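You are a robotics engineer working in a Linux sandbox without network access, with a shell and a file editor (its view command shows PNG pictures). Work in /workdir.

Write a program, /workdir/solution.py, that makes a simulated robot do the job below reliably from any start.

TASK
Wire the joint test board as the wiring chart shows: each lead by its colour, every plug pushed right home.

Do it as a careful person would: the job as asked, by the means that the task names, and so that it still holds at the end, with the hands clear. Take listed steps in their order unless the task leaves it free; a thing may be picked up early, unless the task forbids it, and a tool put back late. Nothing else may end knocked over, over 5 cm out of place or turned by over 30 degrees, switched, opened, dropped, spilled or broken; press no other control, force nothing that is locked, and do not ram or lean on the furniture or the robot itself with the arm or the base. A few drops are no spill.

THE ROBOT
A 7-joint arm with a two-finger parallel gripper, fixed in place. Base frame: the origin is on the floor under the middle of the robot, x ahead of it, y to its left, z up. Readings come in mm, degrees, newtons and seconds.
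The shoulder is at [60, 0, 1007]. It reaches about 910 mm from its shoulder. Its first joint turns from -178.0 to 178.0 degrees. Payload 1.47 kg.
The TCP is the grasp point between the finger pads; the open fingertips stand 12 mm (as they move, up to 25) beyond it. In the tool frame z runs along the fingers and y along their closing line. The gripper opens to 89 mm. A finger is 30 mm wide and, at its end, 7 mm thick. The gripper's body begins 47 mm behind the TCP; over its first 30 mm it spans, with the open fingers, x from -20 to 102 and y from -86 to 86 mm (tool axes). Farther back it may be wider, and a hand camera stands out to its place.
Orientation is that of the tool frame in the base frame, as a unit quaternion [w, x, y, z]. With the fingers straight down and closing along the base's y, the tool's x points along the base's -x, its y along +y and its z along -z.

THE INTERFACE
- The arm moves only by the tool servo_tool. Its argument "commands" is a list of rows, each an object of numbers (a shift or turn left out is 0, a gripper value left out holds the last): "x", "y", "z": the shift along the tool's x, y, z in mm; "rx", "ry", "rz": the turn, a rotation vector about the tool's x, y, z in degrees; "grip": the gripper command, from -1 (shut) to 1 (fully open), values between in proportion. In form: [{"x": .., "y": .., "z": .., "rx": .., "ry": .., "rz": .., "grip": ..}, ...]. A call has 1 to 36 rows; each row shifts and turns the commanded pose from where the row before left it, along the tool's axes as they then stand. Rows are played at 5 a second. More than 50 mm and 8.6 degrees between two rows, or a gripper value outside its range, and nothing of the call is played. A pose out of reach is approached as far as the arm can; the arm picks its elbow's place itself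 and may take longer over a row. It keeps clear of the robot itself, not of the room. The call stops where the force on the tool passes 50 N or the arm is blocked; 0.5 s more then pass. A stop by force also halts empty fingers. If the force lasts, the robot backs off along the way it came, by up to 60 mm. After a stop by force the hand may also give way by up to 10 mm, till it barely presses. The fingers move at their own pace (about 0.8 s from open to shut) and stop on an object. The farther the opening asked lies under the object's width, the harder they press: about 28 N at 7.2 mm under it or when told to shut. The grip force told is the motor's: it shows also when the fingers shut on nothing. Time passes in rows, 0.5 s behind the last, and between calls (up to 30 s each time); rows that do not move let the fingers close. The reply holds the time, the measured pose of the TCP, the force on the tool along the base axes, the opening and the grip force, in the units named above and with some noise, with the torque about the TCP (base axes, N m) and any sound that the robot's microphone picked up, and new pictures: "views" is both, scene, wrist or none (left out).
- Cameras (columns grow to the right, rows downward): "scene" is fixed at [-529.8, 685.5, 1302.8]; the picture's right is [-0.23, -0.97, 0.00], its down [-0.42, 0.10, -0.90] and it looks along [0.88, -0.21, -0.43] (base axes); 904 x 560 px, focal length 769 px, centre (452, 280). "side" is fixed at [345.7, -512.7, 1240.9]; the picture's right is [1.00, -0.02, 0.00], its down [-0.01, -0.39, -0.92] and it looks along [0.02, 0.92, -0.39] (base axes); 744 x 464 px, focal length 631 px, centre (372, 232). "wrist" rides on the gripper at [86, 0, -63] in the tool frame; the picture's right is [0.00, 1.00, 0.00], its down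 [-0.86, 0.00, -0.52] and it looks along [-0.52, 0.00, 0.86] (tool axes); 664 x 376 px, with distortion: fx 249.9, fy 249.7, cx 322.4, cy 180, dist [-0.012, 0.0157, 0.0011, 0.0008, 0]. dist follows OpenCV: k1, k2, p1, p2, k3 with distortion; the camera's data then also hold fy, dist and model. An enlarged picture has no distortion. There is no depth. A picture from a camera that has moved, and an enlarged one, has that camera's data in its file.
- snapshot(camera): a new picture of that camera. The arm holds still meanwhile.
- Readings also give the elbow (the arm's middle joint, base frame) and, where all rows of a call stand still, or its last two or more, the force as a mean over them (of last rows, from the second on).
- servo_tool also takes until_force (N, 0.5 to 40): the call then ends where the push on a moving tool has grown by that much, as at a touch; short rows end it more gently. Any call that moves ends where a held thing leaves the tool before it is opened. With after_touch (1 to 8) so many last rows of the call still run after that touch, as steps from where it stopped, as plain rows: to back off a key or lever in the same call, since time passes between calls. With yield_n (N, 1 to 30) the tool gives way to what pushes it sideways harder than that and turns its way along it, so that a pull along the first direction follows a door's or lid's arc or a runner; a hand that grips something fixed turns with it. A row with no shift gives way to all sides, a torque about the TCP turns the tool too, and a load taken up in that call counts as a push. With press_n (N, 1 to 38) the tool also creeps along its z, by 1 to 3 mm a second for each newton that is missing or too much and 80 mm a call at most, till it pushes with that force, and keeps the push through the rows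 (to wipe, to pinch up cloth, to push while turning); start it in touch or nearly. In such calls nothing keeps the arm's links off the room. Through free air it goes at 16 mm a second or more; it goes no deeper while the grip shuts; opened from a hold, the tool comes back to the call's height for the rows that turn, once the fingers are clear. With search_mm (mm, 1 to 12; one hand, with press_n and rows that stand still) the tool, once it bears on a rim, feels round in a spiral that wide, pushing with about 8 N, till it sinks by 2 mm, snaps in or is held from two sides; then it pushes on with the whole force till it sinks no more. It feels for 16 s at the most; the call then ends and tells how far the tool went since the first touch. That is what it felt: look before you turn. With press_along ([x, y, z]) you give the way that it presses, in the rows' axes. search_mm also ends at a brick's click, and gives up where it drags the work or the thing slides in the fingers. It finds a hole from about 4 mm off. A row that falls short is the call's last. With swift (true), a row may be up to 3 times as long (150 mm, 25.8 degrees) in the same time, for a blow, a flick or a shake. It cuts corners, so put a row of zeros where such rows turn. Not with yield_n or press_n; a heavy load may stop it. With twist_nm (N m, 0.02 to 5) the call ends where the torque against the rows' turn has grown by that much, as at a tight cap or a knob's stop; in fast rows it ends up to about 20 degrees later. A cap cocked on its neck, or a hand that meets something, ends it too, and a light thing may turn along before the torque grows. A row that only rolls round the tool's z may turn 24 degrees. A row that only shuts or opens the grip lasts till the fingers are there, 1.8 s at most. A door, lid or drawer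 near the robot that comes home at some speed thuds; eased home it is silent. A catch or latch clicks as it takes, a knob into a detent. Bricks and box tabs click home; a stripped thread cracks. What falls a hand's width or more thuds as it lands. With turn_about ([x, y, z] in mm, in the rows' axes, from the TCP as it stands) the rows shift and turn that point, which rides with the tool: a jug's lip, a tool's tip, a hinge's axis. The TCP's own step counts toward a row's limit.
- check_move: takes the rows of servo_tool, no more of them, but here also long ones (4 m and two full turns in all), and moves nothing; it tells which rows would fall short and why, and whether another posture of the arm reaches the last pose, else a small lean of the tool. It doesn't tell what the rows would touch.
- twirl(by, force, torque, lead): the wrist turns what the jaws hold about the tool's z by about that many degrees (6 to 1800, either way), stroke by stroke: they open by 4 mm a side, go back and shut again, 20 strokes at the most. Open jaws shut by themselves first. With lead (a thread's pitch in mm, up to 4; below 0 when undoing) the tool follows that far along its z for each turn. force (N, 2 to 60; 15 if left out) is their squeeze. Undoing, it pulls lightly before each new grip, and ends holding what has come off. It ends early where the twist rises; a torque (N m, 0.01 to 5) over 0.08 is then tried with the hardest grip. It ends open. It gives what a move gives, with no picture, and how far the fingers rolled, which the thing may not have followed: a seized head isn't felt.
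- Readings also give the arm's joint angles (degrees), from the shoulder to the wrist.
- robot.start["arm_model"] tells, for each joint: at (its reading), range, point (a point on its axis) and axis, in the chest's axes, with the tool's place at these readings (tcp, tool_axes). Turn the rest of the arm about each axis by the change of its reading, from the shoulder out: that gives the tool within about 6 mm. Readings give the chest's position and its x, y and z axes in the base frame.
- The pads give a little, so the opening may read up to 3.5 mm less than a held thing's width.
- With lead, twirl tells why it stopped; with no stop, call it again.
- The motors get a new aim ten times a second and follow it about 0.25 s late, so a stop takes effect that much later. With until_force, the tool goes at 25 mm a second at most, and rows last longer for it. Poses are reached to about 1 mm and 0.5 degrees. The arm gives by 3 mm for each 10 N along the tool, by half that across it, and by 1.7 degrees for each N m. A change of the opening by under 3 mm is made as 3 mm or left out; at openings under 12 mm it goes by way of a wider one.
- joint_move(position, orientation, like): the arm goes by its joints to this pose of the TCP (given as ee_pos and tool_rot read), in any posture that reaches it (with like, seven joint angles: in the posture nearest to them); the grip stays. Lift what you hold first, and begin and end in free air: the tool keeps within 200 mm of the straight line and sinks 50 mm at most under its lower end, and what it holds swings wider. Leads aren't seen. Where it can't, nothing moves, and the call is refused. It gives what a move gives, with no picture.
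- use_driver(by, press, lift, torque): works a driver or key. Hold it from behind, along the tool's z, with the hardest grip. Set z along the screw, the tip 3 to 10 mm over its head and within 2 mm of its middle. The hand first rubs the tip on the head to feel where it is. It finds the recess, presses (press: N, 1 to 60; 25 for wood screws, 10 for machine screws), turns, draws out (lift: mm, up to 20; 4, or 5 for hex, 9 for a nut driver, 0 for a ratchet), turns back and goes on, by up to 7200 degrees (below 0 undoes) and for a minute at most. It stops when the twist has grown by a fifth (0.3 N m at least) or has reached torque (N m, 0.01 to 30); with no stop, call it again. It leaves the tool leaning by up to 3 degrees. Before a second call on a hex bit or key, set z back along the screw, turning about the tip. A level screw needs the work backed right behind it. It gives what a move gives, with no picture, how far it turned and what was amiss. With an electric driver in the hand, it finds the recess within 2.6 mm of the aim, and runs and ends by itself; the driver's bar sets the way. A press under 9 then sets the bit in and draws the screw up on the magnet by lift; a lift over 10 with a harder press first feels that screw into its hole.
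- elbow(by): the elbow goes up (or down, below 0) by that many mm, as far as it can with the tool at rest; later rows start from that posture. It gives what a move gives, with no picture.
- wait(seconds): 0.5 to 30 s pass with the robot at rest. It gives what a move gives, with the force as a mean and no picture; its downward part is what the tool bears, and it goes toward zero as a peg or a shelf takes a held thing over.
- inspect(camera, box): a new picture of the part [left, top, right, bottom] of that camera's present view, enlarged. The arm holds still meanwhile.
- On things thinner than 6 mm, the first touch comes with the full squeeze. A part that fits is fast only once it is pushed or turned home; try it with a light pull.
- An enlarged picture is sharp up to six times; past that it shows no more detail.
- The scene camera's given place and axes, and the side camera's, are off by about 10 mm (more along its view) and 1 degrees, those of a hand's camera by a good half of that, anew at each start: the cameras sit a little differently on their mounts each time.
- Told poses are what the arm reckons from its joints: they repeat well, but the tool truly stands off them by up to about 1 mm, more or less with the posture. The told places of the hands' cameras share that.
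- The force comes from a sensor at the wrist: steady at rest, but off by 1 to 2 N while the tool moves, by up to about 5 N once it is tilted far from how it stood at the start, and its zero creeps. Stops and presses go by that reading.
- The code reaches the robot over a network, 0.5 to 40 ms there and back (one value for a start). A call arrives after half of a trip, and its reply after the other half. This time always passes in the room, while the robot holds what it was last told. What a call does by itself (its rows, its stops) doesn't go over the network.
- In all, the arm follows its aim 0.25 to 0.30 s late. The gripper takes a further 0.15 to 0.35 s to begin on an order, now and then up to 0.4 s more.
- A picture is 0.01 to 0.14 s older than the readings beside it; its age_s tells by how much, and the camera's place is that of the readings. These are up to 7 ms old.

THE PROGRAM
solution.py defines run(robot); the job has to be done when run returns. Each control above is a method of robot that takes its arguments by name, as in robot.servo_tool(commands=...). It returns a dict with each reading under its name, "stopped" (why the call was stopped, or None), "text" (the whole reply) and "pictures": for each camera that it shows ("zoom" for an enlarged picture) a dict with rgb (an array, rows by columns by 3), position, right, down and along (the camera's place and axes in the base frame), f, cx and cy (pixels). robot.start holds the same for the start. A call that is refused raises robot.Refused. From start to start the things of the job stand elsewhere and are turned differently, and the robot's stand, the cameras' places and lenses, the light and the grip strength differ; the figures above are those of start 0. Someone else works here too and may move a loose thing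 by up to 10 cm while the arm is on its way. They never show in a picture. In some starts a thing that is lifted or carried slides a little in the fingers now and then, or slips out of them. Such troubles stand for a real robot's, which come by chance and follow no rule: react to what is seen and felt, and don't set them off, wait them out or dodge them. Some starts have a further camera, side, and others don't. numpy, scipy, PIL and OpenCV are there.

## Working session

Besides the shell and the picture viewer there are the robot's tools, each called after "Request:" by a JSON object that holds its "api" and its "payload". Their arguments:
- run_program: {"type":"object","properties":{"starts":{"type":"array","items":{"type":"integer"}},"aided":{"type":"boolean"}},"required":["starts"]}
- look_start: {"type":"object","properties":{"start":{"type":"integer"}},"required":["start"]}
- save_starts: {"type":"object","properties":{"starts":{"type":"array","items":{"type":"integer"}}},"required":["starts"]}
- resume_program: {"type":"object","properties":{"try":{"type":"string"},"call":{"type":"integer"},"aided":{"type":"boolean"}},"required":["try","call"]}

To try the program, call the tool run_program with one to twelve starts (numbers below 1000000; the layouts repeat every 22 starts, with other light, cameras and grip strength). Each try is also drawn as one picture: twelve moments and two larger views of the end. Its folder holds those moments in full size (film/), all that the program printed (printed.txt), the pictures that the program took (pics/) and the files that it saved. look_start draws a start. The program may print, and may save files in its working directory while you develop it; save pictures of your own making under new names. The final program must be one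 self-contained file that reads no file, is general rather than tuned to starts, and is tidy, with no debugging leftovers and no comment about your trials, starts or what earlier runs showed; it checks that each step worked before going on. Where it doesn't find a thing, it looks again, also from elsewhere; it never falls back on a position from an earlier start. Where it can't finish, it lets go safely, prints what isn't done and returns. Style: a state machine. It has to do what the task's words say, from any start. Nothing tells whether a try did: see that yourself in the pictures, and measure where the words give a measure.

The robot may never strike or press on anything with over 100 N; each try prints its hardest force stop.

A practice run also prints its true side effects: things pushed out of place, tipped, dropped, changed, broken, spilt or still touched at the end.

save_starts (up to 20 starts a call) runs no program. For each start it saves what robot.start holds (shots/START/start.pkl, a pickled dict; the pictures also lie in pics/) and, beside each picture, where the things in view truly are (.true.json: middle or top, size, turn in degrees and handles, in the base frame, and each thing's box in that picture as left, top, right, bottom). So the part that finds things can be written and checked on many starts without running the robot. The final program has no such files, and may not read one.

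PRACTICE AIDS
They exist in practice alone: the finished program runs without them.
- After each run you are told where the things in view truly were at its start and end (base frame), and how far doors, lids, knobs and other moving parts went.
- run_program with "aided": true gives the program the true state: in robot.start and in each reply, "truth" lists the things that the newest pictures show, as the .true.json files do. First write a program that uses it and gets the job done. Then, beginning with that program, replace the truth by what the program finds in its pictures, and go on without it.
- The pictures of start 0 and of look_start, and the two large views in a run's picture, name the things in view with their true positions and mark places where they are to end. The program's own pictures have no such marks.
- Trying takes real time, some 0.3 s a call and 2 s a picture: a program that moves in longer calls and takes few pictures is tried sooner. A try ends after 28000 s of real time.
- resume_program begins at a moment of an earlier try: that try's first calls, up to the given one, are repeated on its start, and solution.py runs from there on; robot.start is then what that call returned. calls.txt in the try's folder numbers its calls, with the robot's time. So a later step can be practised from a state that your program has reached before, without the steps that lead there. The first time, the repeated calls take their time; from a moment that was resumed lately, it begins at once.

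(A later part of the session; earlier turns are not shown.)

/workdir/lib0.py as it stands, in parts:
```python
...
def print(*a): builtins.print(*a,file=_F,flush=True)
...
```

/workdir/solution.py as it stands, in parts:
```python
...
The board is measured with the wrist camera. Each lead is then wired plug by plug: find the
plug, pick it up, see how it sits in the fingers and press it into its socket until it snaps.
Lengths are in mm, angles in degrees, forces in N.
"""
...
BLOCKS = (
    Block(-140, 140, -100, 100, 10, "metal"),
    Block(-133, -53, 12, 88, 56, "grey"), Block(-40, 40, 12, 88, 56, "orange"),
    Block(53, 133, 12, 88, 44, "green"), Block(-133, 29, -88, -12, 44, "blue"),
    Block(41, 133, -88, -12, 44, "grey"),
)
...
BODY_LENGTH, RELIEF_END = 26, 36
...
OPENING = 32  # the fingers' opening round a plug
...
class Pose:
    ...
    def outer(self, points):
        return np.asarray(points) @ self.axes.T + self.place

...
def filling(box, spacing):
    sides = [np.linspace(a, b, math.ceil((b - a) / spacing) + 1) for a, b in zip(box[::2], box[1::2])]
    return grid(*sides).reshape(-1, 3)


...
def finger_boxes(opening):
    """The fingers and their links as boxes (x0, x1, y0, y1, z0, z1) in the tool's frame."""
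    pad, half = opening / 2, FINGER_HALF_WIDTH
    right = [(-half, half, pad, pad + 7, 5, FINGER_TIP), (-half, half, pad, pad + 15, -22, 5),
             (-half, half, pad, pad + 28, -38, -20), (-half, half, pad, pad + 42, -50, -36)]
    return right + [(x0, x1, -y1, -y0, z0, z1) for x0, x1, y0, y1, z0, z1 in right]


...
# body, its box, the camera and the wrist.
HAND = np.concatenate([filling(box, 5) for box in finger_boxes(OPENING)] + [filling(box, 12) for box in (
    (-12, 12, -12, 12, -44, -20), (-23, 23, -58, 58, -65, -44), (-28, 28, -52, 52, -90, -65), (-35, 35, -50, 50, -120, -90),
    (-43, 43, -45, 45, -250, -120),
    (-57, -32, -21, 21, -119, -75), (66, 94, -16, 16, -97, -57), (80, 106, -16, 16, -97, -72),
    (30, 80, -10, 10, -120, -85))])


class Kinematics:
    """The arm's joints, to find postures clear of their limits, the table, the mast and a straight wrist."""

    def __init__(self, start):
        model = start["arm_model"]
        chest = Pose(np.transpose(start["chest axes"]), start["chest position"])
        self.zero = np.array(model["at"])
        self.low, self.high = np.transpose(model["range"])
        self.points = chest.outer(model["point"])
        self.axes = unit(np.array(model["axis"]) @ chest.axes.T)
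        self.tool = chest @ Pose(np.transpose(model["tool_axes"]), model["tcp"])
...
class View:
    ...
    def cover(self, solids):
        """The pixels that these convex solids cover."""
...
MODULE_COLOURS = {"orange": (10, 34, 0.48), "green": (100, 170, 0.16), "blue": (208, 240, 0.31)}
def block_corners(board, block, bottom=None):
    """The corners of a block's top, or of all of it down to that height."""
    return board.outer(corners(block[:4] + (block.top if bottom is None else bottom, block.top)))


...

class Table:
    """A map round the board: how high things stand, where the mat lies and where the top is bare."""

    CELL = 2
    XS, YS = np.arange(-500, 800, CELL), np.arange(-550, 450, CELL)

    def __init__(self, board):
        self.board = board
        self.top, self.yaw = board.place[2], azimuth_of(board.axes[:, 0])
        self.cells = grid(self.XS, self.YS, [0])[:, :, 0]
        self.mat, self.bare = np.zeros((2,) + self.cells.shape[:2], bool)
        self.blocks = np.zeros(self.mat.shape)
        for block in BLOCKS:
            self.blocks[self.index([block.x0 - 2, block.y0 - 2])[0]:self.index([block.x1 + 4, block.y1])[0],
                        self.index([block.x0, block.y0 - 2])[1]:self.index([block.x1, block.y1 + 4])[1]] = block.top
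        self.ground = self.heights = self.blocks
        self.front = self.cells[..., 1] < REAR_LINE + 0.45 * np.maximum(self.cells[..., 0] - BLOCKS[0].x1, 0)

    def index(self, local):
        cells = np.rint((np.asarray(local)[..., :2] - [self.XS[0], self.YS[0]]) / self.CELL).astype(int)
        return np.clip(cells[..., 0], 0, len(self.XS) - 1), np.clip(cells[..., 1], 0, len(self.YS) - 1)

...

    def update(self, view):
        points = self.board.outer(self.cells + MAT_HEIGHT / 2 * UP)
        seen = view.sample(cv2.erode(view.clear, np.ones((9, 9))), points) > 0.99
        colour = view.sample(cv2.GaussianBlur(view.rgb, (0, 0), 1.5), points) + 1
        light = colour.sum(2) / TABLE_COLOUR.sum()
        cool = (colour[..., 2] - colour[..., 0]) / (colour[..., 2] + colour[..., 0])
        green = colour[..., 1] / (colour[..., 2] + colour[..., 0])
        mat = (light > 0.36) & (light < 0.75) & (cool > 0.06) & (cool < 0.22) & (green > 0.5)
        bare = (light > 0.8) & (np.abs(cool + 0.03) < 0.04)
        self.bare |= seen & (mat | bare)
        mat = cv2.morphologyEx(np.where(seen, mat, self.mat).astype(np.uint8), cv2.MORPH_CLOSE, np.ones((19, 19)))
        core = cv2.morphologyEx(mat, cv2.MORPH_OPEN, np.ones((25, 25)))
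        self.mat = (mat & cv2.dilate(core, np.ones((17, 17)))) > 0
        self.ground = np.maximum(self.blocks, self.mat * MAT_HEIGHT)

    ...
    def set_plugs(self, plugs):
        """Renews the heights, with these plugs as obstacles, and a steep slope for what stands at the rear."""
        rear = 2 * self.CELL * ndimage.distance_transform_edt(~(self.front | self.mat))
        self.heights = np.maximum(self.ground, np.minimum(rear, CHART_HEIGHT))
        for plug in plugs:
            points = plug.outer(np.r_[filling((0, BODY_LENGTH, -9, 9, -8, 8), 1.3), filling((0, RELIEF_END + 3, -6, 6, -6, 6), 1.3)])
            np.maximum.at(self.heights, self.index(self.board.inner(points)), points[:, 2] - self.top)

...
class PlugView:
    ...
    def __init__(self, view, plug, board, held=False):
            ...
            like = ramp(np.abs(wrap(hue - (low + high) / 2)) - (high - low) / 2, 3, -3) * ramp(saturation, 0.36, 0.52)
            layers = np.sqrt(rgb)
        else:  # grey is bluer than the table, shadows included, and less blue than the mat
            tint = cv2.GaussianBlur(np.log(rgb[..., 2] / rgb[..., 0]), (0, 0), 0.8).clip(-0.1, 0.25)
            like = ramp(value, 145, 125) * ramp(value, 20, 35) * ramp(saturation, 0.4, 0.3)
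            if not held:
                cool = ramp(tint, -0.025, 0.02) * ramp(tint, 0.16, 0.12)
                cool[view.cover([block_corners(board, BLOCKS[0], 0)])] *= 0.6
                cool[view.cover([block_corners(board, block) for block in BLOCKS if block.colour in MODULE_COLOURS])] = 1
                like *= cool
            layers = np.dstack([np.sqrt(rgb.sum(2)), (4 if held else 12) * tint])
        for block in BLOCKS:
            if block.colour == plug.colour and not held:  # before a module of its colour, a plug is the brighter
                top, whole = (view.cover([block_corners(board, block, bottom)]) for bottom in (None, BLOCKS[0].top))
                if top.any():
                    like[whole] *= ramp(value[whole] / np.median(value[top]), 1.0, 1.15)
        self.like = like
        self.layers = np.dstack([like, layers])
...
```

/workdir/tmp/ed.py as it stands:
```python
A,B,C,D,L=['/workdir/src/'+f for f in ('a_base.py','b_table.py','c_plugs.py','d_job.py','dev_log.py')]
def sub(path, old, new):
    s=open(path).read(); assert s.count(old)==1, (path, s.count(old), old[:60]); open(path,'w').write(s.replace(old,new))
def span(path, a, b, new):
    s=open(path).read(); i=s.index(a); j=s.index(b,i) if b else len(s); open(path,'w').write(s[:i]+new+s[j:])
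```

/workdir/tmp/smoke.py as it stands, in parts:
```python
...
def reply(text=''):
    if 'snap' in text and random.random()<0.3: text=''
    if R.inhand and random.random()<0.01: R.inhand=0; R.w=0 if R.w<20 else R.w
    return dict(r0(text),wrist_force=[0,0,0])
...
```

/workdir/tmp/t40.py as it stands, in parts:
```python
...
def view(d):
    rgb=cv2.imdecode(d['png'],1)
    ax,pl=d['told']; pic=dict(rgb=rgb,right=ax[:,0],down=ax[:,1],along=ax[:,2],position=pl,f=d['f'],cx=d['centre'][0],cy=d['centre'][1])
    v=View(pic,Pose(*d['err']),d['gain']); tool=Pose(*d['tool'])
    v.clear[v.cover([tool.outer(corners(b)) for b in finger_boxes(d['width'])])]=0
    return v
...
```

```bash
cd /workdir/tmp && cat smoke.py && cat fake.py
```

```text
import sys,os,random; sys.argv=sys.argv[:1]+['q']+sys.argv[1:1]; N=int(os.environ.get('N',0)); random.seed(int(os.environ.get('SEED',0)))
from fake import *
os.chdir('/tmp'); open('dbg.txt','w'); open('views.pkl','w')
G={}; src=open('/workdir/solution.py').read(); exec(src,G)
R=Fake(N); pic=R.start['pictures']['wrist']; T=truths(N); R.state=''
mount=R.p.inverse()@View(pic).pose
def inspect(camera,box):
    assert box[2]>box[0] and box[3]>box[1] and min(box)>=0,box
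    c=R.p@mount; return {'pictures':{'zoom':dict(pic,position=c.place,right=c.axes[:,0],down=c.axes[:,1],along=c.axes[:,2])}}
R.inspect=inspect; r0=R.reply
def reply(text=''):
    if 'snap' in text and random.random()<0.3: text=''
    if R.inhand and random.random()<0.01: R.inhand=0; R.w=0 if R.w<20 else R.w
    return dict(r0(text),wrist_force=[0,0,0])
R.reply=reply
b=spot_board(View(R.start['pictures']['scene']),R.k.shoulder).shifted(heading(45)*25); GP=G['Pose']; b=GP(b.axes,b.place)
def over(name,f):
    g=G[name]
    def h(*a,**k): return f(g(*a,**k),*a)
    G[name]=h
over('spot_board',lambda r,*a:b)
over('find_plates',lambda r,v,bd,names,reach:{n:v.project(b.outer(SOCKETS[n])) for n in names} if random.random()<0.9 else {})
def fp(r,views,table,place,span):
    job=G['JOB']; table.bare[:]=b.outer(table.cells)@heading(45)>b.place@heading(45)-195
    if random.random()<0.35: return []
    if job.anchor:
        sp=job.spots[-1] if job.spots else b.outer([0,-150,0])
        p=GP(attitude(azimuth_of(b.outer(SOCKETS[job.anchor])-sp),20),sp+UP*16); return [G['Fit'](.9,p,[.9,.9])]
    return [G['Fit'](.9,GP(*(lambda p:(p.axes,p.place))(tpose(t,10))),[.9,.9]) for t in T if t['name']==job.colour+' plug'][:2]
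over('find_plugs',fp)
def far(r,v,g): R.inhand=G['JOB'].grasp.plug.width if G['JOB'].grasp else 0; return G['Fit'](.9,g,[.9])
over('fit_any_roll',far); over('fit_held',lambda r,v,g:G['Fit'](.9,g,[.9])); over('looks_home',lambda r,*a:random.random()<0.8)
G['run'](R)
from dv import *
import glob,json
class Refused(Exception): pass
class Fake:
    Refused=Refused
    def __init__(s,n):
        s.start=pickle.load(open(f'/workdir/shots/{n}/start.pkl','rb')); s.k=Kinematics(s.start)
        s.j=np.array(s.start['joint angles'],float); s.w=88.8; s.t=0; s.inhand=0; s.log=[]; s.p=s.k.pose(s.j); s.notes=[]
    def reply(s,text=''):
        x,y,z,w=Rotation.from_matrix(s.p.axes).as_quat()
        return {'ee_pos':s.p.place.tolist(),'tool_rot':[w,x,y,z],'joint angles':s.j.tolist(),'width':s.w,'stopped':None,'text':text,'time_s':s.t}
    def servo_tool(s,commands,**o):
        assert len(commands)<=36
        p=s.p; worst=0; jump=0
        for r in commands:
            v=np.array([r.get(k,0) for k in ('x','y','z','rx','ry','rz')]); assert np.linalg.norm(v[:3])<=50 and np.linalg.norm(v[3:])<=8.6,v
            p=p@small_pose(v); j,st=s.k.solve(p,s.j[None]); jump=max(jump,np.abs(j[0]-s.j).max()); s.j=j[0]; worst=max(worst,st[0]); s.t+=0.2
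            if 'grip' in r: s.w=max((r['grip']+1)*44.5,s.inhand)
        s.p=p if st[0]<np.inf else s.k.pose(s.j); s.t+=0.5
        if worst>60 or jump>25: s.notes.append('%s servo strain %.0f jump %.0f J%s'%(s.state,worst,jump,s.j.round()))
        return s.reply('heard: snap' if 'press_n' in o else '')
    def joint_move(s,position,orientation,like):
        w,x,y,z=orientation; p=Pose(Rotation.from_quat([x,y,z,w]).as_matrix(),position)
        j,st=s.k.solve(p,np.array([like])); d=np.abs(j[0]-s.j).max()
        if st[0]==np.inf or d>80: s.notes.append('%s leg strain %.0f d %.0f J%s'%(s.state,st[0],d,j[0].round()))
        s.j=j[0]; s.p=p; s.t+=1.5; s.legs=getattr(s,'legs',0)+1
        return s.reply()
    def wait(s,seconds): s.t+=seconds; return s.reply()
    def snapshot(s,camera): return s.start
def truths(n):
    T=[]
    for f in glob.glob(f'/workdir/shots/{n}/pics/*.true.json'):
        d=json.load(open(f)); T+=(d if isinstance(d,list) else d.get('things',[]))
    return T
def trial(n,verbose=False):
    R=Fake(n); job=Job(R); arm=job.arm; T=truths(n)
    b=spot_board(View(R.start['pictures']['scene']),arm.kinematics.shoulder)
    if b is None: print(n,'no board'); return
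    ps=[t for t in T if t['name'].endswith('plug')]; g=min(ps,key=lambda t:b.inner(np.array(t['centre']))[0]); M=Pose(turn(UP,g['yaw']),g['centre']); M=M.shifted(M.axes@[165,55,0])
    P={c:[t for t in T if t['name']==c+' plug'] for c in PLUGS}
    edge=min(np.dot(t['centre'],heading(45)) for c in P for t in P[c])-50
    b=b.shifted(heading(45)*25); edge=b.place@heading(45)-195
    Arm.look=lambda self,*a:R.log.append(('look',R.state))
    def survey():
        job.look_down(b.place,400,[0]); middle=b.outer([0,0,45]); bearing=arm.kinematics.bearing(middle)
        for swing, tilt, back, side in ((-35, 15, -20, -60), (-10, 45, 150, -50), (15, 38, 90, 110), (40, 22, 10, 40)):
            if not job.travel(arm.eased(job.viewpoint(middle, attitude(bearing + swing, tilt), 290, back, side))): R.notes.append('survey view missed')
        job.board=b; job.table=t=Table(b); pts=b.outer(t.cells); l=M.inner(pts)
        t.mat=(np.abs(l[...,0])<190)&(np.abs(l[...,1])<115); t.bare=(pts@heading(45)>edge)&(t.blocks==0); t.ground=np.maximum(t.blocks,t.mat*8); t.update=lambda v:None
        return job.map_table
    job.survey=survey
    def fp(views,table,place,span):
        if job.anchor:
            az=azimuth_of(b.outer(SOCKETS[job.anchor])-job.spots[-1]); lean=int(os.environ.get('LEAN',20))
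            grey=job.colour=='grey'; lean*=not grey; p=Pose(attitude(az,lean),job.spots[-1]+heading(az)*(14 if grey else 25)+UP*(table.at(table.ground,job.spots[-1])+(8 if grey else 6)+10*math.sin(math.radians(lean)))).turned(X,90*grey); return [Fit(.9,p,[.9,.9])]
        return [Fit(.9,tpose(t,PLUGS[job.colour].pin).shifted(UP*(b.place[2]-750)),[.9,.9]) for t in P[job.colour][:2]]
    import dv; G=vars(dv); G['find_plugs']=fp; G['PlugView']=lambda *a,**k:None; G['looks_home']=lambda *a:True
    G['fit_held']=lambda v,g:Fit(.9,g,[.9]); 
    def lc(): R.inhand=job.grasp.plug.width; return True
    job.look_closer=lc
    job.sight_socket=lambda:None
    st=job.survey; out=[]; t0=time.time()
    while st:
        R.state=st.__name__; nx=st()
        if R.state=='find' and nx==job.pick: g=job.grasp; out.append('%s g%.0f th%.0f'%(job.colour[0],g.cost,np.degrees(np.arcsin(-(g.tool.inverse()@g.frame).axes[2,0]))))
        if R.state=='lay_tail': out[-1]+=' spot%s'%b.inner(job.spots[-1])[:2].round().astype(int)
        if R.state=='carry' and job.target: out[-1]+=' sw%.0f J6=%.0f'%(wrap(job.target.azimuth-job.table.yaw-90),R.j[5])
        if R.state in('put_back','set_down','unplug','dropped'): out.append(R.state.upper())
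        st=nx
    print(n,'yaw %.0f r %.0f t %.0f legs %d cpu %.0f'%(job.table.yaw,np.hypot(*b.place[:2]),R.t,R.legs,time.time()-t0),' | '.join(out) if verbose else '')
    for x in R.notes[:6]: print('    ',x)
for n in sys.argv[2:]: trial(int(n),sys.argv[1]=='v')
```

```bash
cd /workdir/tmp && python3 - <<'E'
from ed import *
sub('fake.py', "        p=s.p; worst=0; jump=0\n", "        p=s.p; worst=0; jump=0\n        if o.get('until_force') in (4,5) and len(commands) in (15,16) and np.random.rand()<0.9: return dict(s.reply(),stopped='force')\n")
E
cd /workdir && ./mk.sh && awk 'length>120{print FILENAME":"NR": "length}' solution.py; python3 -m pyflakes solution.py 2>&1 | head; python3 - <<'E'
import re,ast,collections
s=open('/workdir/solution.py').read()
t=ast.parse(s)
names=collections.Counter(re.findall(r'[A-Za-z_]\w*',s))
for n in ast.walk(t):
    if isinstance(n,(ast.FunctionDef,ast.ClassDef)) and names[n.name]<2: print('unused',n.name)
    if isinstance(n,ast.Name) and isinstance(n.ctx,ast.Store) and names[n.id]<2: print('unused',n.id)
    if isinstance(n,ast.Attribute) and isinstance(n.ctx,ast.Store) and names[n.attr]<2: print('unused',n.attr)
E
./mk.sh dev_log.py; cd tmp; (SEED=1 N=0 timeout 550 python3 smoke.py 2>&1 | tail -3) & (SEED=2 N=16 timeout 550 python3 smoke.py 2>&1 | tail -3); wait
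```

```text
solution.py:157: 124
solution.py:568: 133
solution.py:613: 121
python3.13: No module named pyflakes
unused __matmul__
t 562.8999999999946 survey:None@26 dropped:yellow@502
t 612.2999999999962 survey:None@26 dropped:yellow@330
```

```bash
cd /workdir/tmp && python3 - <<'E'
from ed import *
span(A, "HAND = np.concatenate(", "\n\nclass Kinematics", '''HAND = np.concatenate([filling(box, 5) for box in finger_boxes(OPENING)] + [filling(box, 12) for box in (
    (-12, 12, -12, 12, -44, -20), (-23, 23, -58, 58, -65, -44), (-28, 28, -52, 52, -90, -65),
    (-35, 35, -50, 50, -120, -90), (-57, -32, -21, 21, -119, -75), (66, 94, -16, 16, -97, -57),
    (80, 106, -16, 16, -97, -72), (30, 80, -10, 10, -120, -85), (-43, 43, -45, 45, -250, -120))])
''')
sub(B, '''        for plug in plugs:
            points = plug.outer(np.r_[filling((0, BODY_LENGTH, -9, 9, -8, 8), 1.3), filling((0, RELIEF_END + 3, -6, 6, -6, 6), 1.3)])
''', '''        shape = np.r_[filling((0, BODY_LENGTH, -9, 9, -8, 8), 1.3), filling((0, RELIEF_END + 3, -6, 6, -6, 6), 1.3)]
        for plug in plugs:
            points = plug.outer(shape)
''')
sub(B, '''            self.blocks[self.index([block.x0 - 2, block.y0 - 2])[0]:self.index([block.x1 + 4, block.y1])[0],
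                        self.index([block.x0, block.y0 - 2])[1]:self.index([block.x1, block.y1 + 4])[1]] = block.top
''', '''            xs, ys = self.index([[block.x0 - 2, block.y0 - 2], [block.x1 + 4, block.y1 + 4]])
            self.blocks[slice(*xs), slice(*ys)] = block.top
''')
sub(B, '''

class Table:''', '''

# --------------------------------------------------------------------------------- the table

class Table:''')
sub(B, '''    def update(self, view):
''', '''    def update(self, view):
        """Enters what the view shows of the bare top and of the blue-grey mat."""
''')
sub(C, '''                cool[view.cover([block_corners(board, block) for block in BLOCKS if block.colour in MODULE_COLOURS])] = 1
''', '''                modules = [block_corners(board, block) for block in BLOCKS if block.colour in MODULE_COLOURS]
                cool[view.cover(modules)] = 1
''')
sub(A, '''pick it up, see how it sits in the fingers and press it into its socket until it snaps.
''', '''pick it up, see how it sits in the fingers, press it into its socket until it snaps and
try it with a light pull.
''')
E
cd /workdir; ./mk.sh; awk 'length>120{print FILENAME":"NR": "length}' solution.py; head -8 solution.py; ./mk.sh dev_log.py; cd tmp; SEED=3 N=12 timeout 550 python3 smoke.py 2>&1 | tail -3
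```

```text
"""Wires the joint test board as its chart shows.

The board is measured with the wrist camera. Each lead is then wired plug by plug: find the
plug, pick it up, see how it sits in the fingers, press it into its socket until it snaps and
try it with a light pull.
Lengths are in mm, angles in degrees, forces in N.
"""
import itertools
t 782.5000000000148 survey:None@29 dropped:yellow@314 put_back:yellow@423 survey:yellow@439 dropped:blue@712
```

Request:
{"api": "run_program", "payload": {"starts": [67,91,70,71,73,74,76,77,102,126,110,100], "aided": false}}

```text
start 67: the program ran to its end; ended at 635 s after 319 calls; force stops 0; side effects: none; picture: runs/034_start67/film.png
truly, at the start (base frame, mm): red lead middle [478.0, 307.0, 761.0]; red plug middle [404.0, 242.0, 765.0], turned -35.0 degrees; red plug middle [443.0, 215.0, 765.0], turned -35.0 degrees; grey lead middle [324.0, 415.0, 761.0]; grey plug middle [249.0, 349.0, 765.0], turned -35.0 degrees; grey plug middle [288.0, 321.0, 765.0], turned -35.0 degrees; yellow lead middle [401.0, 361.0, 761.0]; yellow plug middle [325.0, 294.0, 765.0], turned -35.0 degrees; yellow plug middle [365.0, 267.0, 765.0], turned -35.0 degrees; blue lead middle [555.0, 253.0, 761.0]; blue plug middle [479.0, 186.0, 765.0], turned -35.0 degrees; blue plug middle [519.0, 159.0, 765.0], turned -35.0 degrees; kitting board middle [422.0, 309.0, 754.0], turned -35.0 degrees; joint test board middle [176.0, 613.0, 777.0], turned -40.0 degrees
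truly, at the end (base frame, mm): red lead middle [98.0, 690.0, 903.0]; red plug middle [62.0, 642.0, 807.0], turned -52.0 degrees; red plug middle [136.0, 711.0, 819.0], turned 21.0 degrees; grey lead middle [159.0, 647.0, 826.0]; grey plug middle [104.0, 608.0, 805.0], turned -41.0 degrees; grey plug middle [208.0, 652.0, 817.0], turned -40.0 degrees; yellow lead middle [187.0, 571.0, 889.0]; yellow plug middle [193.0, 533.0, 805.0], turned -55.0 degrees; yellow plug middle [145.0, 573.0, 805.0], turned 49.0 degrees; blue lead middle [234.0, 576.0, 885.0]; blue plug middle [229.0, 504.0, 805.0], turned -55.0 degrees; blue plug middle [279.0, 592.0, 805.0], turned 111.0 degrees; joint test board middle [176.0, 613.0, 777.0], turned -40.0 degrees; wiring chart middle [241.0, 896.0, 883.0], turned -47.0 degrees
truly, parts that move: test lamp switch turns from -7 (shut) to 7 (open) degrees: 7 at the start, 7 to 7 on the way, 7 at the end; tracker power switch turns from -7 (shut) to 7 (open) degrees: -7 at the start, -7 to -7 on the way, -7 at the end
t 635.0 survey:None@34

start 91: the program ran to its end; ended at 1526 s after 736 calls; force stops 0; side effects: none; picture: runs/034_start91/film.png
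truly, at the start (base frame, mm): red lead middle [619.0, 275.0, 761.0]; red plug middle [530.0, 233.0, 765.0], turned -51.0 degrees; red plug middle [560.0, 196.0, 765.0], turned -51.0 degrees; grey lead middle [501.0, 421.0, 761.0]; grey plug middle [410.0, 378.0, 765.0], turned -51.0 degrees; grey plug middle [440.0, 340.0, 765.0], turned -51.0 degrees; yellow lead middle [560.0, 347.0, 761.0]; yellow plug middle [469.0, 304.0, 765.0], turned -51.0 degrees; yellow plug middle [499.0, 267.0, 765.0], turned -51.0 degrees; blue lead middle [679.0, 202.0, 761.0]; blue plug middle [587.0, 159.0, 765.0], turned -51.0 degrees; blue plug middle [617.0, 121.0, 765.0], turned -51.0 degrees; kitting board middle [566.0, 292.0, 754.0], turned -51.0 degrees
truly, at the end (base frame, mm): red lead middle [189.0, 659.0, 901.0]; red plug middle [152.0, 610.0, 807.0], turned -46.0 degrees; red plug middle [231.0, 673.0, 819.0], turned 1.0 degrees; grey lead middle [373.0, 569.0, 825.0]; grey plug middle [297.0, 608.0, 817.0], turned -45.0 degrees; grey plug middle [396.0, 491.0, 767.0], turned 47.0 degrees; yellow lead middle [563.0, 338.0, 761.0]; yellow plug middle [482.0, 280.0, 765.0], turned -45.0 degrees; yellow plug middle [499.0, 267.0, 765.0], turned -53.0 degrees; blue lead middle [679.0, 202.0, 761.0]; blue plug middle [587.0, 159.0, 765.0], turned -51.0 degrees; blue plug middle [617.0, 121.0, 765.0], turned -51.0 degrees; joint test board middle [263.0, 572.0, 777.0], turned -44.0 degrees; wiring chart middle [349.0, 879.0, 883.0], turned -37.0 degrees
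truly, parts that move: test lamp switch turns from -7 (shut) to 7 (open) degrees: 7 at the start, 7 to 7 on the way, 7 at the end; tracker power switch turns from -7 (shut) to 7 (open) degrees: -7 at the start, -7 to -7 on the way, -7 at the end; log key slides from 0 (shut) to 5 (open) mm: -0 at the start, -0 to -0 on the way, -0 at the end
t 1525.8 survey:None@34 unplug:grey@306 put_back:grey@473 survey:grey@496 unplug:grey@629 pick:grey@725 pick:grey@756 pick:grey@789 unplug:grey@822 pick:grey@906 pick:grey@939 pick:grey@969 unplug:grey@999 unplug:grey@1094 pick:grey@1176 unplug:grey@1215 unplug:grey@1307 unplug:grey@1396 pick:grey@1475

start 70: the program ran to its end; ended at 657 s after 319 calls; force stops 0; side effects: none; picture: runs/034_start70/film.png
truly, at the start (base frame, mm): red lead middle [608.0, 295.0, 761.0]; red plug middle [526.0, 241.0, 765.0], turned -43.0 degrees; red plug middle [561.0, 208.0, 765.0], turned -43.0 degrees; grey lead middle [470.0, 423.0, 761.0]; grey plug middle [386.0, 367.0, 765.0], turned -43.0 degrees; grey plug middle [422.0, 334.0, 765.0], turned -43.0 degrees; yellow lead middle [539.0, 358.0, 761.0]; yellow plug middle [455.0, 303.0, 765.0], turned -43.0 degrees; yellow plug middle [490.0, 270.0, 765.0], turned -43.0 degrees; blue lead middle [678.0, 231.0, 761.0]; blue plug middle [593.0, 175.0, 765.0], turned -43.0 degrees; blue plug middle [628.0, 143.0, 765.0], turned -43.0 degrees
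truly, at the end (base frame, mm): red lead middle [198.0, 665.0, 901.0]; red plug middle [149.0, 627.0, 807.0], turned -60.0 degrees; red plug middle [243.0, 663.0, 819.0], turned 13.0 degrees; grey lead middle [247.0, 609.0, 858.0]; grey plug middle [174.0, 579.0, 805.0], turned -62.0 degrees; grey plug middle [287.0, 581.0, 817.0], turned -63.0 degrees; yellow lead middle [241.0, 516.0, 888.0]; yellow plug middle [229.0, 476.0, 805.0], turned -62.0 degrees; yellow plug middle [200.0, 531.0, 805.0], turned -63.0 degrees; blue lead middle [281.0, 504.0, 883.0]; blue plug middle [250.0, 436.0, 805.0], turned -62.0 degrees; blue plug middle [330.0, 499.0, 805.0], turned 87.0 degrees; joint test board middle [243.0, 557.0, 777.0], turned -62.0 degrees
truly, parts that move: test lamp switch turns from -7 (shut) to 7 (open) degrees: 7 at the start, 7 to 7 on the way, 7 at the end
t 657.5 survey:None@39

start 71: the program ran to its end; ended at 618 s after 318 calls; force stops 0; side effects: none; picture: runs/034_start71/film.png
truly, at the start (base frame, mm): red lead middle [617.0, 179.0, 761.0]; red plug middle [534.0, 126.0, 765.0], turned -44.0 degrees; red plug middle [569.0, 93.0, 765.0], turned -44.0 degrees; grey lead middle [481.0, 309.0, 761.0]; grey plug middle [396.0, 255.0, 765.0], turned -44.0 degrees; grey plug middle [431.0, 222.0, 765.0], turned -44.0 degrees; yellow lead middle [549.0, 244.0, 761.0]; yellow plug middle [464.0, 189.0, 765.0], turned -44.0 degrees; yellow plug middle [499.0, 156.0, 765.0], turned -44.0 degrees; blue lead middle [686.0, 115.0, 761.0]; blue plug middle [600.0, 60.0, 765.0], turned -44.0 degrees; blue plug middle [635.0, 27.0, 765.0], turned -44.0 degrees; kitting board middle [562.0, 189.0, 754.0], turned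 -44.0 degrees
truly, at the end (base frame, mm): red lead middle [228.0, 568.0, 902.0]; red plug middle [196.0, 517.0, 807.0], turned -52.0 degrees; red plug middle [264.0, 592.0, 819.0], turned 11.0 degrees; grey lead middle [283.0, 517.0, 837.0]; grey plug middle [240.0, 486.0, 805.0], turned -36.0 degrees; grey plug middle [340.0, 538.0, 817.0], turned -36.0 degrees; yellow lead middle [332.0, 445.0, 892.0]; yellow plug middle [336.0, 419.0, 805.0], turned -81.0 degrees; yellow plug middle [285.0, 455.0, 805.0], turned -50.0 degrees; blue lead middle [391.0, 452.0, 898.0]; blue plug middle [373.0, 393.0, 805.0], turned -50.0 degrees; blue plug middle [417.0, 485.0, 805.0], turned 117.0 degrees; joint test board middle [312.0, 497.0, 777.0], turned -35.0 degrees
truly, parts that move: test lamp switch turns from -7 (shut) to 7 (open) degrees: 7 at the start, 7 to 7 on the way, 7 at the end; tracker power switch turns from -7 (shut) to 7 (open) degrees: -7 at the start, -7 to -7 on the way, -7 at the end
t 617.5 survey:None@34

start 73: the program ran to its end; ended at 624 s after 318 calls; force stops 0; side effects: none; picture: runs/034_start73/film.png
truly, at the start (base frame, mm): red lead middle [636.0, 161.0, 761.0]; red plug middle [549.0, 115.0, 765.0], turned -48.0 degrees; red plug middle [581.0, 79.0, 765.0], turned -48.0 degrees; grey lead middle [512.0, 302.0, 761.0]; grey plug middle [423.0, 255.0, 765.0], turned -48.0 degrees; grey plug middle [455.0, 219.0, 765.0], turned -48.0 degrees; yellow lead middle [574.0, 231.0, 761.0]; yellow plug middle [485.0, 184.0, 765.0], turned -48.0 degrees; yellow plug middle [517.0, 148.0, 765.0], turned -48.0 degrees; blue lead middle [699.0, 91.0, 761.0]; blue plug middle [610.0, 43.0, 765.0], turned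 -48.0 degrees; blue plug middle [641.0, 7.0, 765.0], turned -48.0 degrees; joint test board middle [347.0, 486.0, 777.0], turned -59.0 degrees; wiring chart middle [443.0, 821.0, 883.0], turned -42.0 degrees
truly, at the end (base frame, mm): red lead middle [299.0, 587.0, 902.0]; red plug middle [250.0, 552.0, 807.0], turned -75.0 degrees; red plug middle [343.0, 592.0, 819.0], turned 2.0 degrees; grey lead middle [331.0, 515.0, 838.0]; grey plug middle [278.0, 505.0, 805.0], turned -60.0 degrees; grey plug middle [390.0, 512.0, 817.0], turned -61.0 degrees; yellow lead middle [347.0, 438.0, 889.0]; yellow plug middle [337.0, 405.0, 805.0], turned -74.0 degrees; yellow plug middle [306.0, 459.0, 805.0], turned -59.0 degrees; blue lead middle [393.0, 427.0, 890.0]; blue plug middle [361.0, 366.0, 805.0], turned -74.0 degrees; blue plug middle [438.0, 432.0, 805.0], turned 92.0 degrees; joint test board middle [347.0, 486.0, 777.0], turned -59.0 degrees
truly, parts that move: test lamp switch turns from -7 (shut) to 7 (open) degrees: 7 at the start, 7 to 7 on the way, 7 at the end
t 624.1 survey:None@34

start 74: the program ran to its end; ended at 636 s after 319 calls; force stops 0; side effects: none; picture: runs/034_start74/film.png
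truly, at the start (base frame, mm): red lead middle [626.0, 329.0, 761.0]; red plug middle [546.0, 271.0, 765.0], turned -40.0 degrees; red plug middle [583.0, 240.0, 765.0], turned -40.0 degrees; grey lead middle [482.0, 450.0, 761.0]; grey plug middle [401.0, 390.0, 765.0], turned -40.0 degrees; grey plug middle [438.0, 359.0, 765.0], turned -40.0 degrees; yellow lead middle [554.0, 389.0, 761.0]; yellow plug middle [473.0, 329.0, 765.0], turned -40.0 degrees; yellow plug middle [510.0, 299.0, 765.0], turned -40.0 degrees; blue lead middle [699.0, 269.0, 761.0]; blue plug middle [617.0, 209.0, 765.0], turned -40.0 degrees; blue plug middle [654.0, 178.0, 765.0], turned -40.0 degrees; kitting board middle [570.0, 336.0, 754.0], turned -40.0 degrees
truly, at the end (base frame, mm): red lead middle [195.0, 663.0, 901.0]; red plug middle [170.0, 607.0, 807.0], turned -46.0 degrees; red plug middle [230.0, 687.0, 819.0], turned 16.0 degrees; grey lead middle [255.0, 614.0, 836.0]; grey plug middle [216.0, 580.0, 805.0], turned -30.0 degrees; grey plug middle [311.0, 641.0, 817.0], turned -31.0 degrees; yellow lead middle [312.0, 555.0, 890.0]; yellow plug middle [317.0, 522.0, 805.0], turned -60.0 degrees; yellow plug middle [263.0, 553.0, 805.0], turned -46.0 degrees; blue lead middle [367.0, 561.0, 897.0]; blue plug middle [357.0, 499.0, 805.0], turned -45.0 degrees; blue plug middle [392.0, 595.0, 805.0], turned 120.0 degrees; joint test board middle [286.0, 598.0, 777.0], turned -30.0 degrees
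truly, parts that move: test lamp switch turns from -7 (shut) to 7 (open) degrees: 7 at the start, 7 to 7 on the way, 7 at the end; tracker power switch turns from -7 (shut) to 7 (open) degrees: -7 at the start, -7 to -7 on the way, -7 at the end
t 636.2 survey:None@34

start 76: the program ran to its end; ended at 616 s after 318 calls; force stops 0; side effects: none; picture: runs/034_start76/film.png
truly, at the start (base frame, mm): red lead middle [607.0, 254.0, 761.0]; red plug middle [525.0, 200.0, 765.0], turned -43.0 degrees; red plug middle [560.0, 168.0, 765.0], turned -43.0 degrees; grey lead middle [470.0, 382.0, 761.0]; grey plug middle [386.0, 326.0, 765.0], turned -43.0 degrees; grey plug middle [421.0, 294.0, 765.0], turned -43.0 degrees; yellow lead middle [538.0, 318.0, 761.0]; yellow plug middle [454.0, 262.0, 765.0], turned -43.0 degrees; yellow plug middle [490.0, 230.0, 765.0], turned -43.0 degrees; blue lead middle [677.0, 191.0, 761.0]; blue plug middle [593.0, 135.0, 765.0], turned -43.0 degrees; blue plug middle [628.0, 102.0, 765.0], turned -43.0 degrees
truly, at the end (base frame, mm): red lead middle [233.0, 619.0, 902.0]; red plug middle [197.0, 572.0, 807.0], turned -54.0 degrees; red plug middle [270.0, 642.0, 819.0], turned 7.0 degrees; grey lead middle [291.0, 562.0, 832.0]; grey plug middle [239.0, 538.0, 805.0], turned -38.0 degrees; grey plug middle [342.0, 584.0, 817.0], turned -40.0 degrees; yellow lead middle [327.0, 491.0, 892.0]; yellow plug middle [330.0, 465.0, 805.0], turned -69.0 degrees; yellow plug middle [282.0, 504.0, 805.0], turned -53.0 degrees; blue lead middle [371.0, 508.0, 886.0]; blue plug middle [366.0, 436.0, 805.0], turned -54.0 degrees; blue plug middle [415.0, 525.0, 805.0], turned 113.0 degrees; joint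 test board middle [311.0, 545.0, 777.0], turned -39.0 degrees
truly, parts that move: test lamp switch turns from -7 (shut) to 7 (open) degrees: 7 at the start, 7 to 7 on the way, 7 at the end; tracker power switch turns from -7 (shut) to 7 (open) degrees: -7 at the start, -7 to -7 on the way, -7 at the end; log key slides from 0 (shut) to 5 (open) mm: -0 at the start, -0 to -0 on the way, -0 at the end
t 615.8 survey:None@34

start 77: the program ran to its end; ended at 619 s after 322 calls; force stops 0; side effects: none; picture: runs/034_start77/film.png
truly, at the start (base frame, mm): red lead middle [686.0, 226.0, 761.0]; red plug middle [600.0, 178.0, 765.0], turned -47.0 degrees; red plug middle [633.0, 143.0, 765.0], turned -47.0 degrees; grey lead middle [558.0, 364.0, 761.0]; grey plug middle [470.0, 314.0, 765.0], turned -47.0 degrees; grey plug middle [503.0, 279.0, 765.0], turned -47.0 degrees; yellow lead middle [622.0, 295.0, 761.0]; yellow plug middle [534.0, 245.0, 765.0], turned -47.0 degrees; yellow plug middle [567.0, 210.0, 765.0], turned -47.0 degrees; blue lead middle [751.0, 158.0, 761.0]; blue plug middle [663.0, 108.0, 765.0], turned -47.0 degrees; blue plug middle [695.0, 73.0, 765.0], turned -47.0 degrees; kitting board middle [632.0, 240.0, 754.0], turned -47.0 degrees; joint test board middle [364.0, 508.0, 777.0], turned -37.0 degrees; violet test lamp cord middle [792.0, 393.0, 756.0]
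truly, at the end (base frame, mm): red lead middle [285.0, 579.0, 902.0]; red plug middle [249.0, 532.0, 807.0], turned -69.0 degrees; red plug middle [320.0, 604.0, 819.0], turned 7.0 degrees; grey lead middle [336.0, 528.0, 837.0]; grey plug middle [292.0, 499.0, 805.0], turned -37.0 degrees; grey plug middle [394.0, 548.0, 817.0], turned -39.0 degrees; yellow lead middle [383.0, 455.0, 892.0]; yellow plug middle [385.0, 429.0, 805.0], turned -68.0 degrees; yellow plug middle [336.0, 467.0, 805.0], turned -64.0 degrees; blue lead middle [429.0, 474.0, 888.0]; blue plug middle [422.0, 401.0, 805.0], turned -23.0 degrees; blue plug middle [469.0, 491.0, 805.0], turned 32.0 degrees; joint test board middle [364.0, 508.0, 777.0], turned -37.0 degrees; wiring chart middle [452.0, 834.0, 883.0], turned -45.0 degrees
truly, parts that move: test lamp switch turns from -7 (shut) to 7 (open) degrees: 7 at the start, 7 to 7 on the way, 7 at the end; tracker power switch turns from -7 (shut) to 7 (open) degrees: -7 at the start, -7 to -7 on the way, -7 at the end; log key slides from 0 (shut) to 5 (open) mm: -0 at the start, -0 to -0 on the way, -0 at the end
t 618.9 survey:None@34

start 102: the program ran to its end; ended at 626 s after 320 calls; force stops 0; side effects: none; picture: runs/034_start102/film.png
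truly, at the start (base frame, mm): red lead middle [691.0, 286.0, 761.0]; red plug middle [606.0, 236.0, 765.0], turned -45.0 degrees; red plug middle [640.0, 202.0, 765.0], turned -45.0 degrees; grey lead middle [559.0, 420.0, 761.0]; grey plug middle [473.0, 368.0, 765.0], turned -45.0 degrees; grey plug middle [506.0, 334.0, 765.0], turned -45.0 degrees; yellow lead middle [625.0, 353.0, 761.0]; yellow plug middle [538.0, 301.0, 765.0], turned -45.0 degrees; yellow plug middle [572.0, 267.0, 765.0], turned -45.0 degrees; blue lead middle [758.0, 220.0, 761.0]; blue plug middle [671.0, 168.0, 765.0], turned -45.0 degrees; blue plug middle [705.0, 134.0, 765.0], turned -45.0 degrees; kitting board middle [636.0, 298.0, 754.0], turned -45.0 degrees
truly, at the end (base frame, mm): red lead middle [285.0, 680.0, 902.0]; red plug middle [246.0, 634.0, 807.0], turned -61.0 degrees; red plug middle [324.0, 698.0, 819.0], turned 2.0 degrees; grey lead middle [342.0, 648.0, 839.0]; grey plug middle [286.0, 597.0, 805.0], turned -43.0 degrees; grey plug middle [392.0, 635.0, 817.0], turned -43.0 degrees; yellow lead middle [371.0, 545.0, 893.0]; yellow plug middle [372.0, 518.0, 805.0], turned -73.0 degrees; yellow plug middle [326.0, 560.0, 805.0], turned -73.0 degrees; blue lead middle [411.0, 561.0, 881.0]; blue plug middle [406.0, 487.0, 805.0], turned -57.0 degrees; blue plug middle [461.0, 572.0, 805.0], turned 107.0 degrees; joint test board middle [358.0, 599.0, 777.0], turned -43.0 degrees; wiring chart middle [452.0, 905.0, 883.0], turned -45.0 degrees
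truly, parts that move: test lamp switch turns from -7 (shut) to 7 (open) degrees: 7 at the start, 7 to 7 on the way, 7 at the end; tracker power switch turns from -7 (shut) to 7 (open) degrees: -7 at the start, -7 to -7 on the way, -7 at the end
t 625.5 survey:None@34

start 126: the program ran to its end; ended at 713 s after 354 calls; force stops 0; side effects: none; picture: runs/034_start126/film.png
truly, at the start (base frame, mm): red lead middle [618.0, 244.0, 761.0]; red plug middle [533.0, 194.0, 765.0], turned -45.0 degrees; red plug middle [567.0, 160.0, 765.0], turned -45.0 degrees; grey lead middle [486.0, 379.0, 761.0]; grey plug middle [400.0, 327.0, 765.0], turned -45.0 degrees; grey plug middle [434.0, 293.0, 765.0], turned -45.0 degrees; yellow lead middle [552.0, 311.0, 761.0]; yellow plug middle [466.0, 260.0, 765.0], turned -45.0 degrees; yellow plug middle [499.0, 226.0, 765.0], turned -45.0 degrees; blue lead middle [685.0, 178.0, 761.0]; blue plug middle [598.0, 126.0, 765.0], turned -45.0 degrees; blue plug middle [631.0, 92.0, 765.0], turned -45.0 degrees; joint test board middle [308.0, 536.0, 777.0], turned -22.0 degrees
truly, at the end (base frame, mm): red lead middle [214.0, 584.0, 902.0]; red plug middle [191.0, 530.0, 807.0], turned -49.0 degrees; red plug middle [241.0, 618.0, 819.0], turned 23.0 degrees; grey lead middle [274.0, 575.0, 838.0]; grey plug middle [241.0, 509.0, 805.0], turned -23.0 degrees; grey plug middle [327.0, 583.0, 817.0], turned -22.0 degrees; yellow lead middle [339.0, 492.0, 890.0]; yellow plug middle [349.0, 465.0, 805.0], turned -67.0 degrees; yellow plug middle [291.0, 489.0, 805.0], turned 8.0 degrees; blue lead middle [385.0, 513.0, 895.0]; blue plug middle [391.0, 448.0, 805.0], turned -23.0 degrees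; blue plug middle [413.0, 547.0, 805.0], turned 128.0 degrees; joint test board middle [308.0, 536.0, 777.0], turned -22.0 degrees; wiring chart middle [381.0, 834.0, 883.0], turned -45.0 degrees
truly, parts that move: test lamp switch turns from -7 (shut) to 7 (open) degrees: 7 at the start, 7 to 7 on the way, 7 at the end; tracker power switch turns from -7 (shut) to 7 (open) degrees: -7 at the start, -7 to -7 on the way, -7 at the end; log key slides from 0 (shut) to 5 (open) mm: -0 at the start, -0 to -0 on the way, -0 at the end
t 713.2 survey:None@34 unplug:grey@306

start 110: the program ran to its end; ended at 658 s after 338 calls; force stops 0; side effects: none; picture: runs/034_start110/film.png
truly, at the start (base frame, mm): red lead middle [560.0, 231.0, 761.0]; red plug middle [474.0, 182.0, 765.0], turned -46.0 degrees; red plug middle [508.0, 147.0, 765.0], turned -46.0 degrees; grey lead middle [430.0, 367.0, 761.0]; grey plug middle [343.0, 316.0, 765.0], turned -46.0 degrees; grey plug middle [376.0, 282.0, 765.0], turned -46.0 degrees; yellow lead middle [495.0, 299.0, 761.0]; yellow plug middle [408.0, 248.0, 765.0], turned -46.0 degrees; yellow plug middle [441.0, 214.0, 765.0], turned -46.0 degrees; blue lead middle [625.0, 164.0, 761.0]; blue plug middle [538.0, 113.0, 765.0], turned -46.0 degrees; blue plug middle [571.0, 78.0, 765.0], turned -46.0 degrees; kitting board middle [505.0, 244.0, 754.0], turned -46.0 degrees
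truly, at the end (base frame, mm): red lead middle [131.0, 562.0, 901.0]; red plug middle [116.0, 502.0, 807.0], turned -31.0 degrees; red plug middle [161.0, 592.0, 819.0], turned 26.0 degrees; grey lead middle [195.0, 530.0, 836.0]; grey plug middle [167.0, 484.0, 805.0], turned -19.0 degrees; grey plug middle [248.0, 561.0, 817.0], turned -20.0 degrees; yellow lead middle [267.0, 474.0, 889.0]; yellow plug middle [276.0, 446.0, 805.0], turned -65.0 degrees; yellow plug middle [218.0, 466.0, 805.0], turned 11.0 degrees; blue lead middle [316.0, 496.0, 895.0]; blue plug middle [320.0, 430.0, 805.0], turned -4.0 degrees; blue plug middle [337.0, 530.0, 805.0], turned 45.0 degrees; joint test board middle [232.0, 514.0, 777.0], turned -19.0 degrees
truly, parts that move: test lamp switch turns from -7 (shut) to 7 (open) degrees: 7 at the start, 7 to 7 on the way, 7 at the end; tracker power switch turns from -7 (shut) to 7 (open) degrees: -7 at the start, -7 to -7 on the way, -7 at the end; log key slides from 0 (shut) to 5 (open) mm: -0 at the start, -0 to -0 on the way, -0 at the end
t 657.6 survey:None@32 pick:blue@588

start 100: the program ran to its end; ended at 624 s after 327 calls; force stops 0; side effects: none; picture: runs/034_start100/film.png
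truly, at the start (base frame, mm): red lead middle [459.0, 278.0, 761.0]; red plug middle [375.0, 225.0, 765.0], turned -44.0 degrees; red plug middle [409.0, 192.0, 765.0], turned -44.0 degrees; grey lead middle [324.0, 408.0, 761.0]; grey plug middle [238.0, 355.0, 765.0], turned -44.0 degrees; grey plug middle [273.0, 321.0, 765.0], turned -44.0 degrees; yellow lead middle [391.0, 343.0, 761.0]; yellow plug middle [306.0, 289.0, 765.0], turned -44.0 degrees; yellow plug middle [340.0, 256.0, 765.0], turned -44.0 degrees; blue lead middle [527.0, 213.0, 761.0]; blue plug middle [441.0, 159.0, 765.0], turned -44.0 degrees; blue plug middle [476.0, 125.0, 765.0], turned -44.0 degrees; kitting board middle [404.0, 288.0, 754.0], turned -44.0 degrees; violet test lamp cord middle [544.0, 428.0, 756.0]; joint test board middle [115.0, 586.0, 777.0], turned -68.0 degrees; tracker power switch middle [598.0, 598.0, 800.0], turned to -7.0 degrees (shut -7.0, open 7.0)
truly, at the end (base frame, mm): red lead middle [84.0, 696.0, 901.0]; red plug middle [30.0, 666.0, 807.0], turned -69.0 degrees; red plug middle [127.0, 691.0, 819.0], turned -23.0 degrees; grey lead middle [112.0, 605.0, 902.0]; grey plug middle [161.0, 605.0, 817.0], turned -69.0 degrees; grey plug middle [50.0, 615.0, 805.0], turned -69.0 degrees; yellow lead middle [107.0, 543.0, 889.0]; yellow plug middle [93.0, 507.0, 805.0], turned -68.0 degrees; yellow plug middle [70.0, 565.0, 805.0], turned -70.0 degrees; blue lead middle [148.0, 524.0, 888.0]; blue plug middle [110.0, 465.0, 805.0], turned -83.0 degrees; blue plug middle [196.0, 518.0, 805.0], turned 98.0 degrees; joint test board middle [115.0, 586.0, 777.0], turned -68.0 degrees
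truly, parts that move: tracker power switch turns from -7 (shut) to 7 (open) degrees: -7 at the start, -7 to -7 on the way, -7 at the end; test lamp switch turns from -7 (shut) to 7 (open) degrees: 7 at the start, 7 to 7 on the way, 7 at the end
t 624.1 survey:None@36
```

```bash
cd /workdir; python3 tmp/sm.py 034_start91 | sed -E 's/S:\[[^]]*\] //g' | cut -c1-330;  python3 tmp/sm.py 034_start126 | grep gre | cut -c1-250; python3 tmp/sm.py 034_start110 | grep blu | cut -c1-250; grep -c "is_fast False" runs/034_*/dbg.txt | tr '\n' ' '
```

```text
== 034_start91
SURVEY
38 red POWE F[0.96 [475,-66,16]L1;0.96 [427,-60,16]L0] +3 +4 (c5 th28 d-0.0 w13.9) spot[30,-135] sw0 H0.98/28 SNAP
118 red 24 F[0.89 [16,-129,15]L43] +3 +4 (c9 th28 d6.0 w13.9) sw45 H1.00/26 SNAP
172 gre JOIN F[0.92 [288,-43,16]L0;0.84 [241,-37,19]L-13] +3 +4 (c4 th28 d-0.0 w16.0) spot[218,19] sw0 H0.85/27 SNAP
264 gre DRIV F[0.91 [217,180,9]L11] UNPLUG <pop> spot[211,-11] sw0 H0.81/37 nosnap nosnap sw0 H0.73/36 nosnap nosnap sw0 H0.68/35 nosnap nosnap sw0 H0.67/35 nosnap nosnap PUT_BACK SURVEY
501 gre JOIN F[0.94 [288,-38,21]L-13;0.89 [205,20,10]L15] +3 +4 (c20 th28 d-3.0 w16.0) spot[220,50] sw0 H0.88/27 SNAP
584 gre DRIV F[] F[0.80 [152,36,17]L28;0.62 [8,56,78]L74] UNPLUG <pop> spot[218,81] sw0 H0.85/26 SNAP
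678 gre DRIV F[] F[0.75 [151,33,17]L-11;0.60 [8,56,77]L73] F[0.76 [153,36,17]L25;0.58 [7,46,64]L-42] LOST(None)
725 gre DRIV F[0.80 [153,37,17]L28] LOST(None)
756 gre DRIV F[0.81 [153,37,16]L29] LOST(None)
789 gre DRIV UNPLUG <pop> spot[215,-46] sw0 H0.87/26 SNAP
873 gre DRIV F[0.81 [150,35,19]L35] LOST(None)
906 gre DRIV F[0.84 [150,34,19]L33;0.57 [3,49,63]L-32] LOST(None)
939 gre DRIV F[0.84 [150,34,19]L34] LOST(None)
969 gre DRIV UNPLUG <pop> spot[211,111] sw0 H0.88/25 SNAP
1050 gre DRIV F[] F[0.76 [153,71,16]L29;0.61 [13,59,84]L72] UNPLUG <pop> spot[240,-19] sw0 H0.86/23 SNAP
1145 gre DRIV F[0.83 [151,33,19]L36] LOST(None)
1176 gre DRIV F[0.82 [151,33,18]L33;0.59 [4,48,78]L79] UNPLUG <pop> spot[212,-82] sw0 H0.87/26 SNAP
1266 gre DRIV F[0.78 [151,37,17]L33] UNPLUG <pop> spot[248,15] sw0 H0.84/24 SNAP
1358 gre DRIV F[0.80 [154,25,17]L28] UNPLUG <pop> spot[250,50] sw0 H0.84/23 SNAP
1447 gre DRIV F[0.56 [126,81,62]L58] LOST(c19 th28 d1.5)
1475 yel CHA F[0.97 [382,-55,17]L-1;0.91 [361,-58,17]L-0] F[0.97 [360,-58,17]L1;0.96 [382,-55,17]L-2] F[] F[0.93 [382,-55,16]L2;0.93 [361,-58,17]L1] F[0.92 [360,-57,16]L-2;0.88 [381,-55,16]L-1] F[]
177 gre JOIN F[0.86 [208,-179,17]L2;0.82 [164,-159,21]L-13] +3 +4 (c6 th28 d1.5 w15.9) spot[207,-25] S:[0.2 0.3] sw0 H0.84/21 SNAP
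265 gre DRIV F[0.78 [222,174,9]L12] UNPLUG <pop> spot[207,-60] S:[0.2 0.5] sw0 H0.85/29 SNAP
359 gre DRIV F[0.85 [245,103,10]L4] +3 +4 (c4 th28 d4.5 w15.9) S:[0.6 0.3] sw0 H0.79/26 SNAP
473 blu CHB F[0.96 [421,-278,15]L1;0.95 [464,-300,16]L2] +3 +4 (c7 th28 d0.0 w14.0) spot[270,-50] S:[-0.1 -0.3] sw15 H0.98/28 SNAP
555 blu FORC F[0.94 [250,-28,18]L3] +3 +4 (c21 th28 d1.5 w17.8)
588 blu FORC F[0.94 [249,-30,19]L-1] +3 +4 (c49 th28 d-1.5 w14.3) S:[-0.4 0.4] sw60 H0.95/28 SNAP
643 blu CHECK
runs/034_start100/dbg.txt:0 runs/034_start102/dbg.txt:0 runs/034_start110/dbg.txt:0 runs/034_start126/dbg.txt:0 runs/034_start67/dbg.txt:0 runs/034_start70/dbg.txt:0 runs/034_start71/dbg.txt:0 runs/034_start73/dbg.txt:0 runs/034_start74/dbg.txt:0 runs/034_start76/dbg.txt:0 runs/034_start77/dbg.txt:0 runs/034_start91/dbg.txt:0 
```

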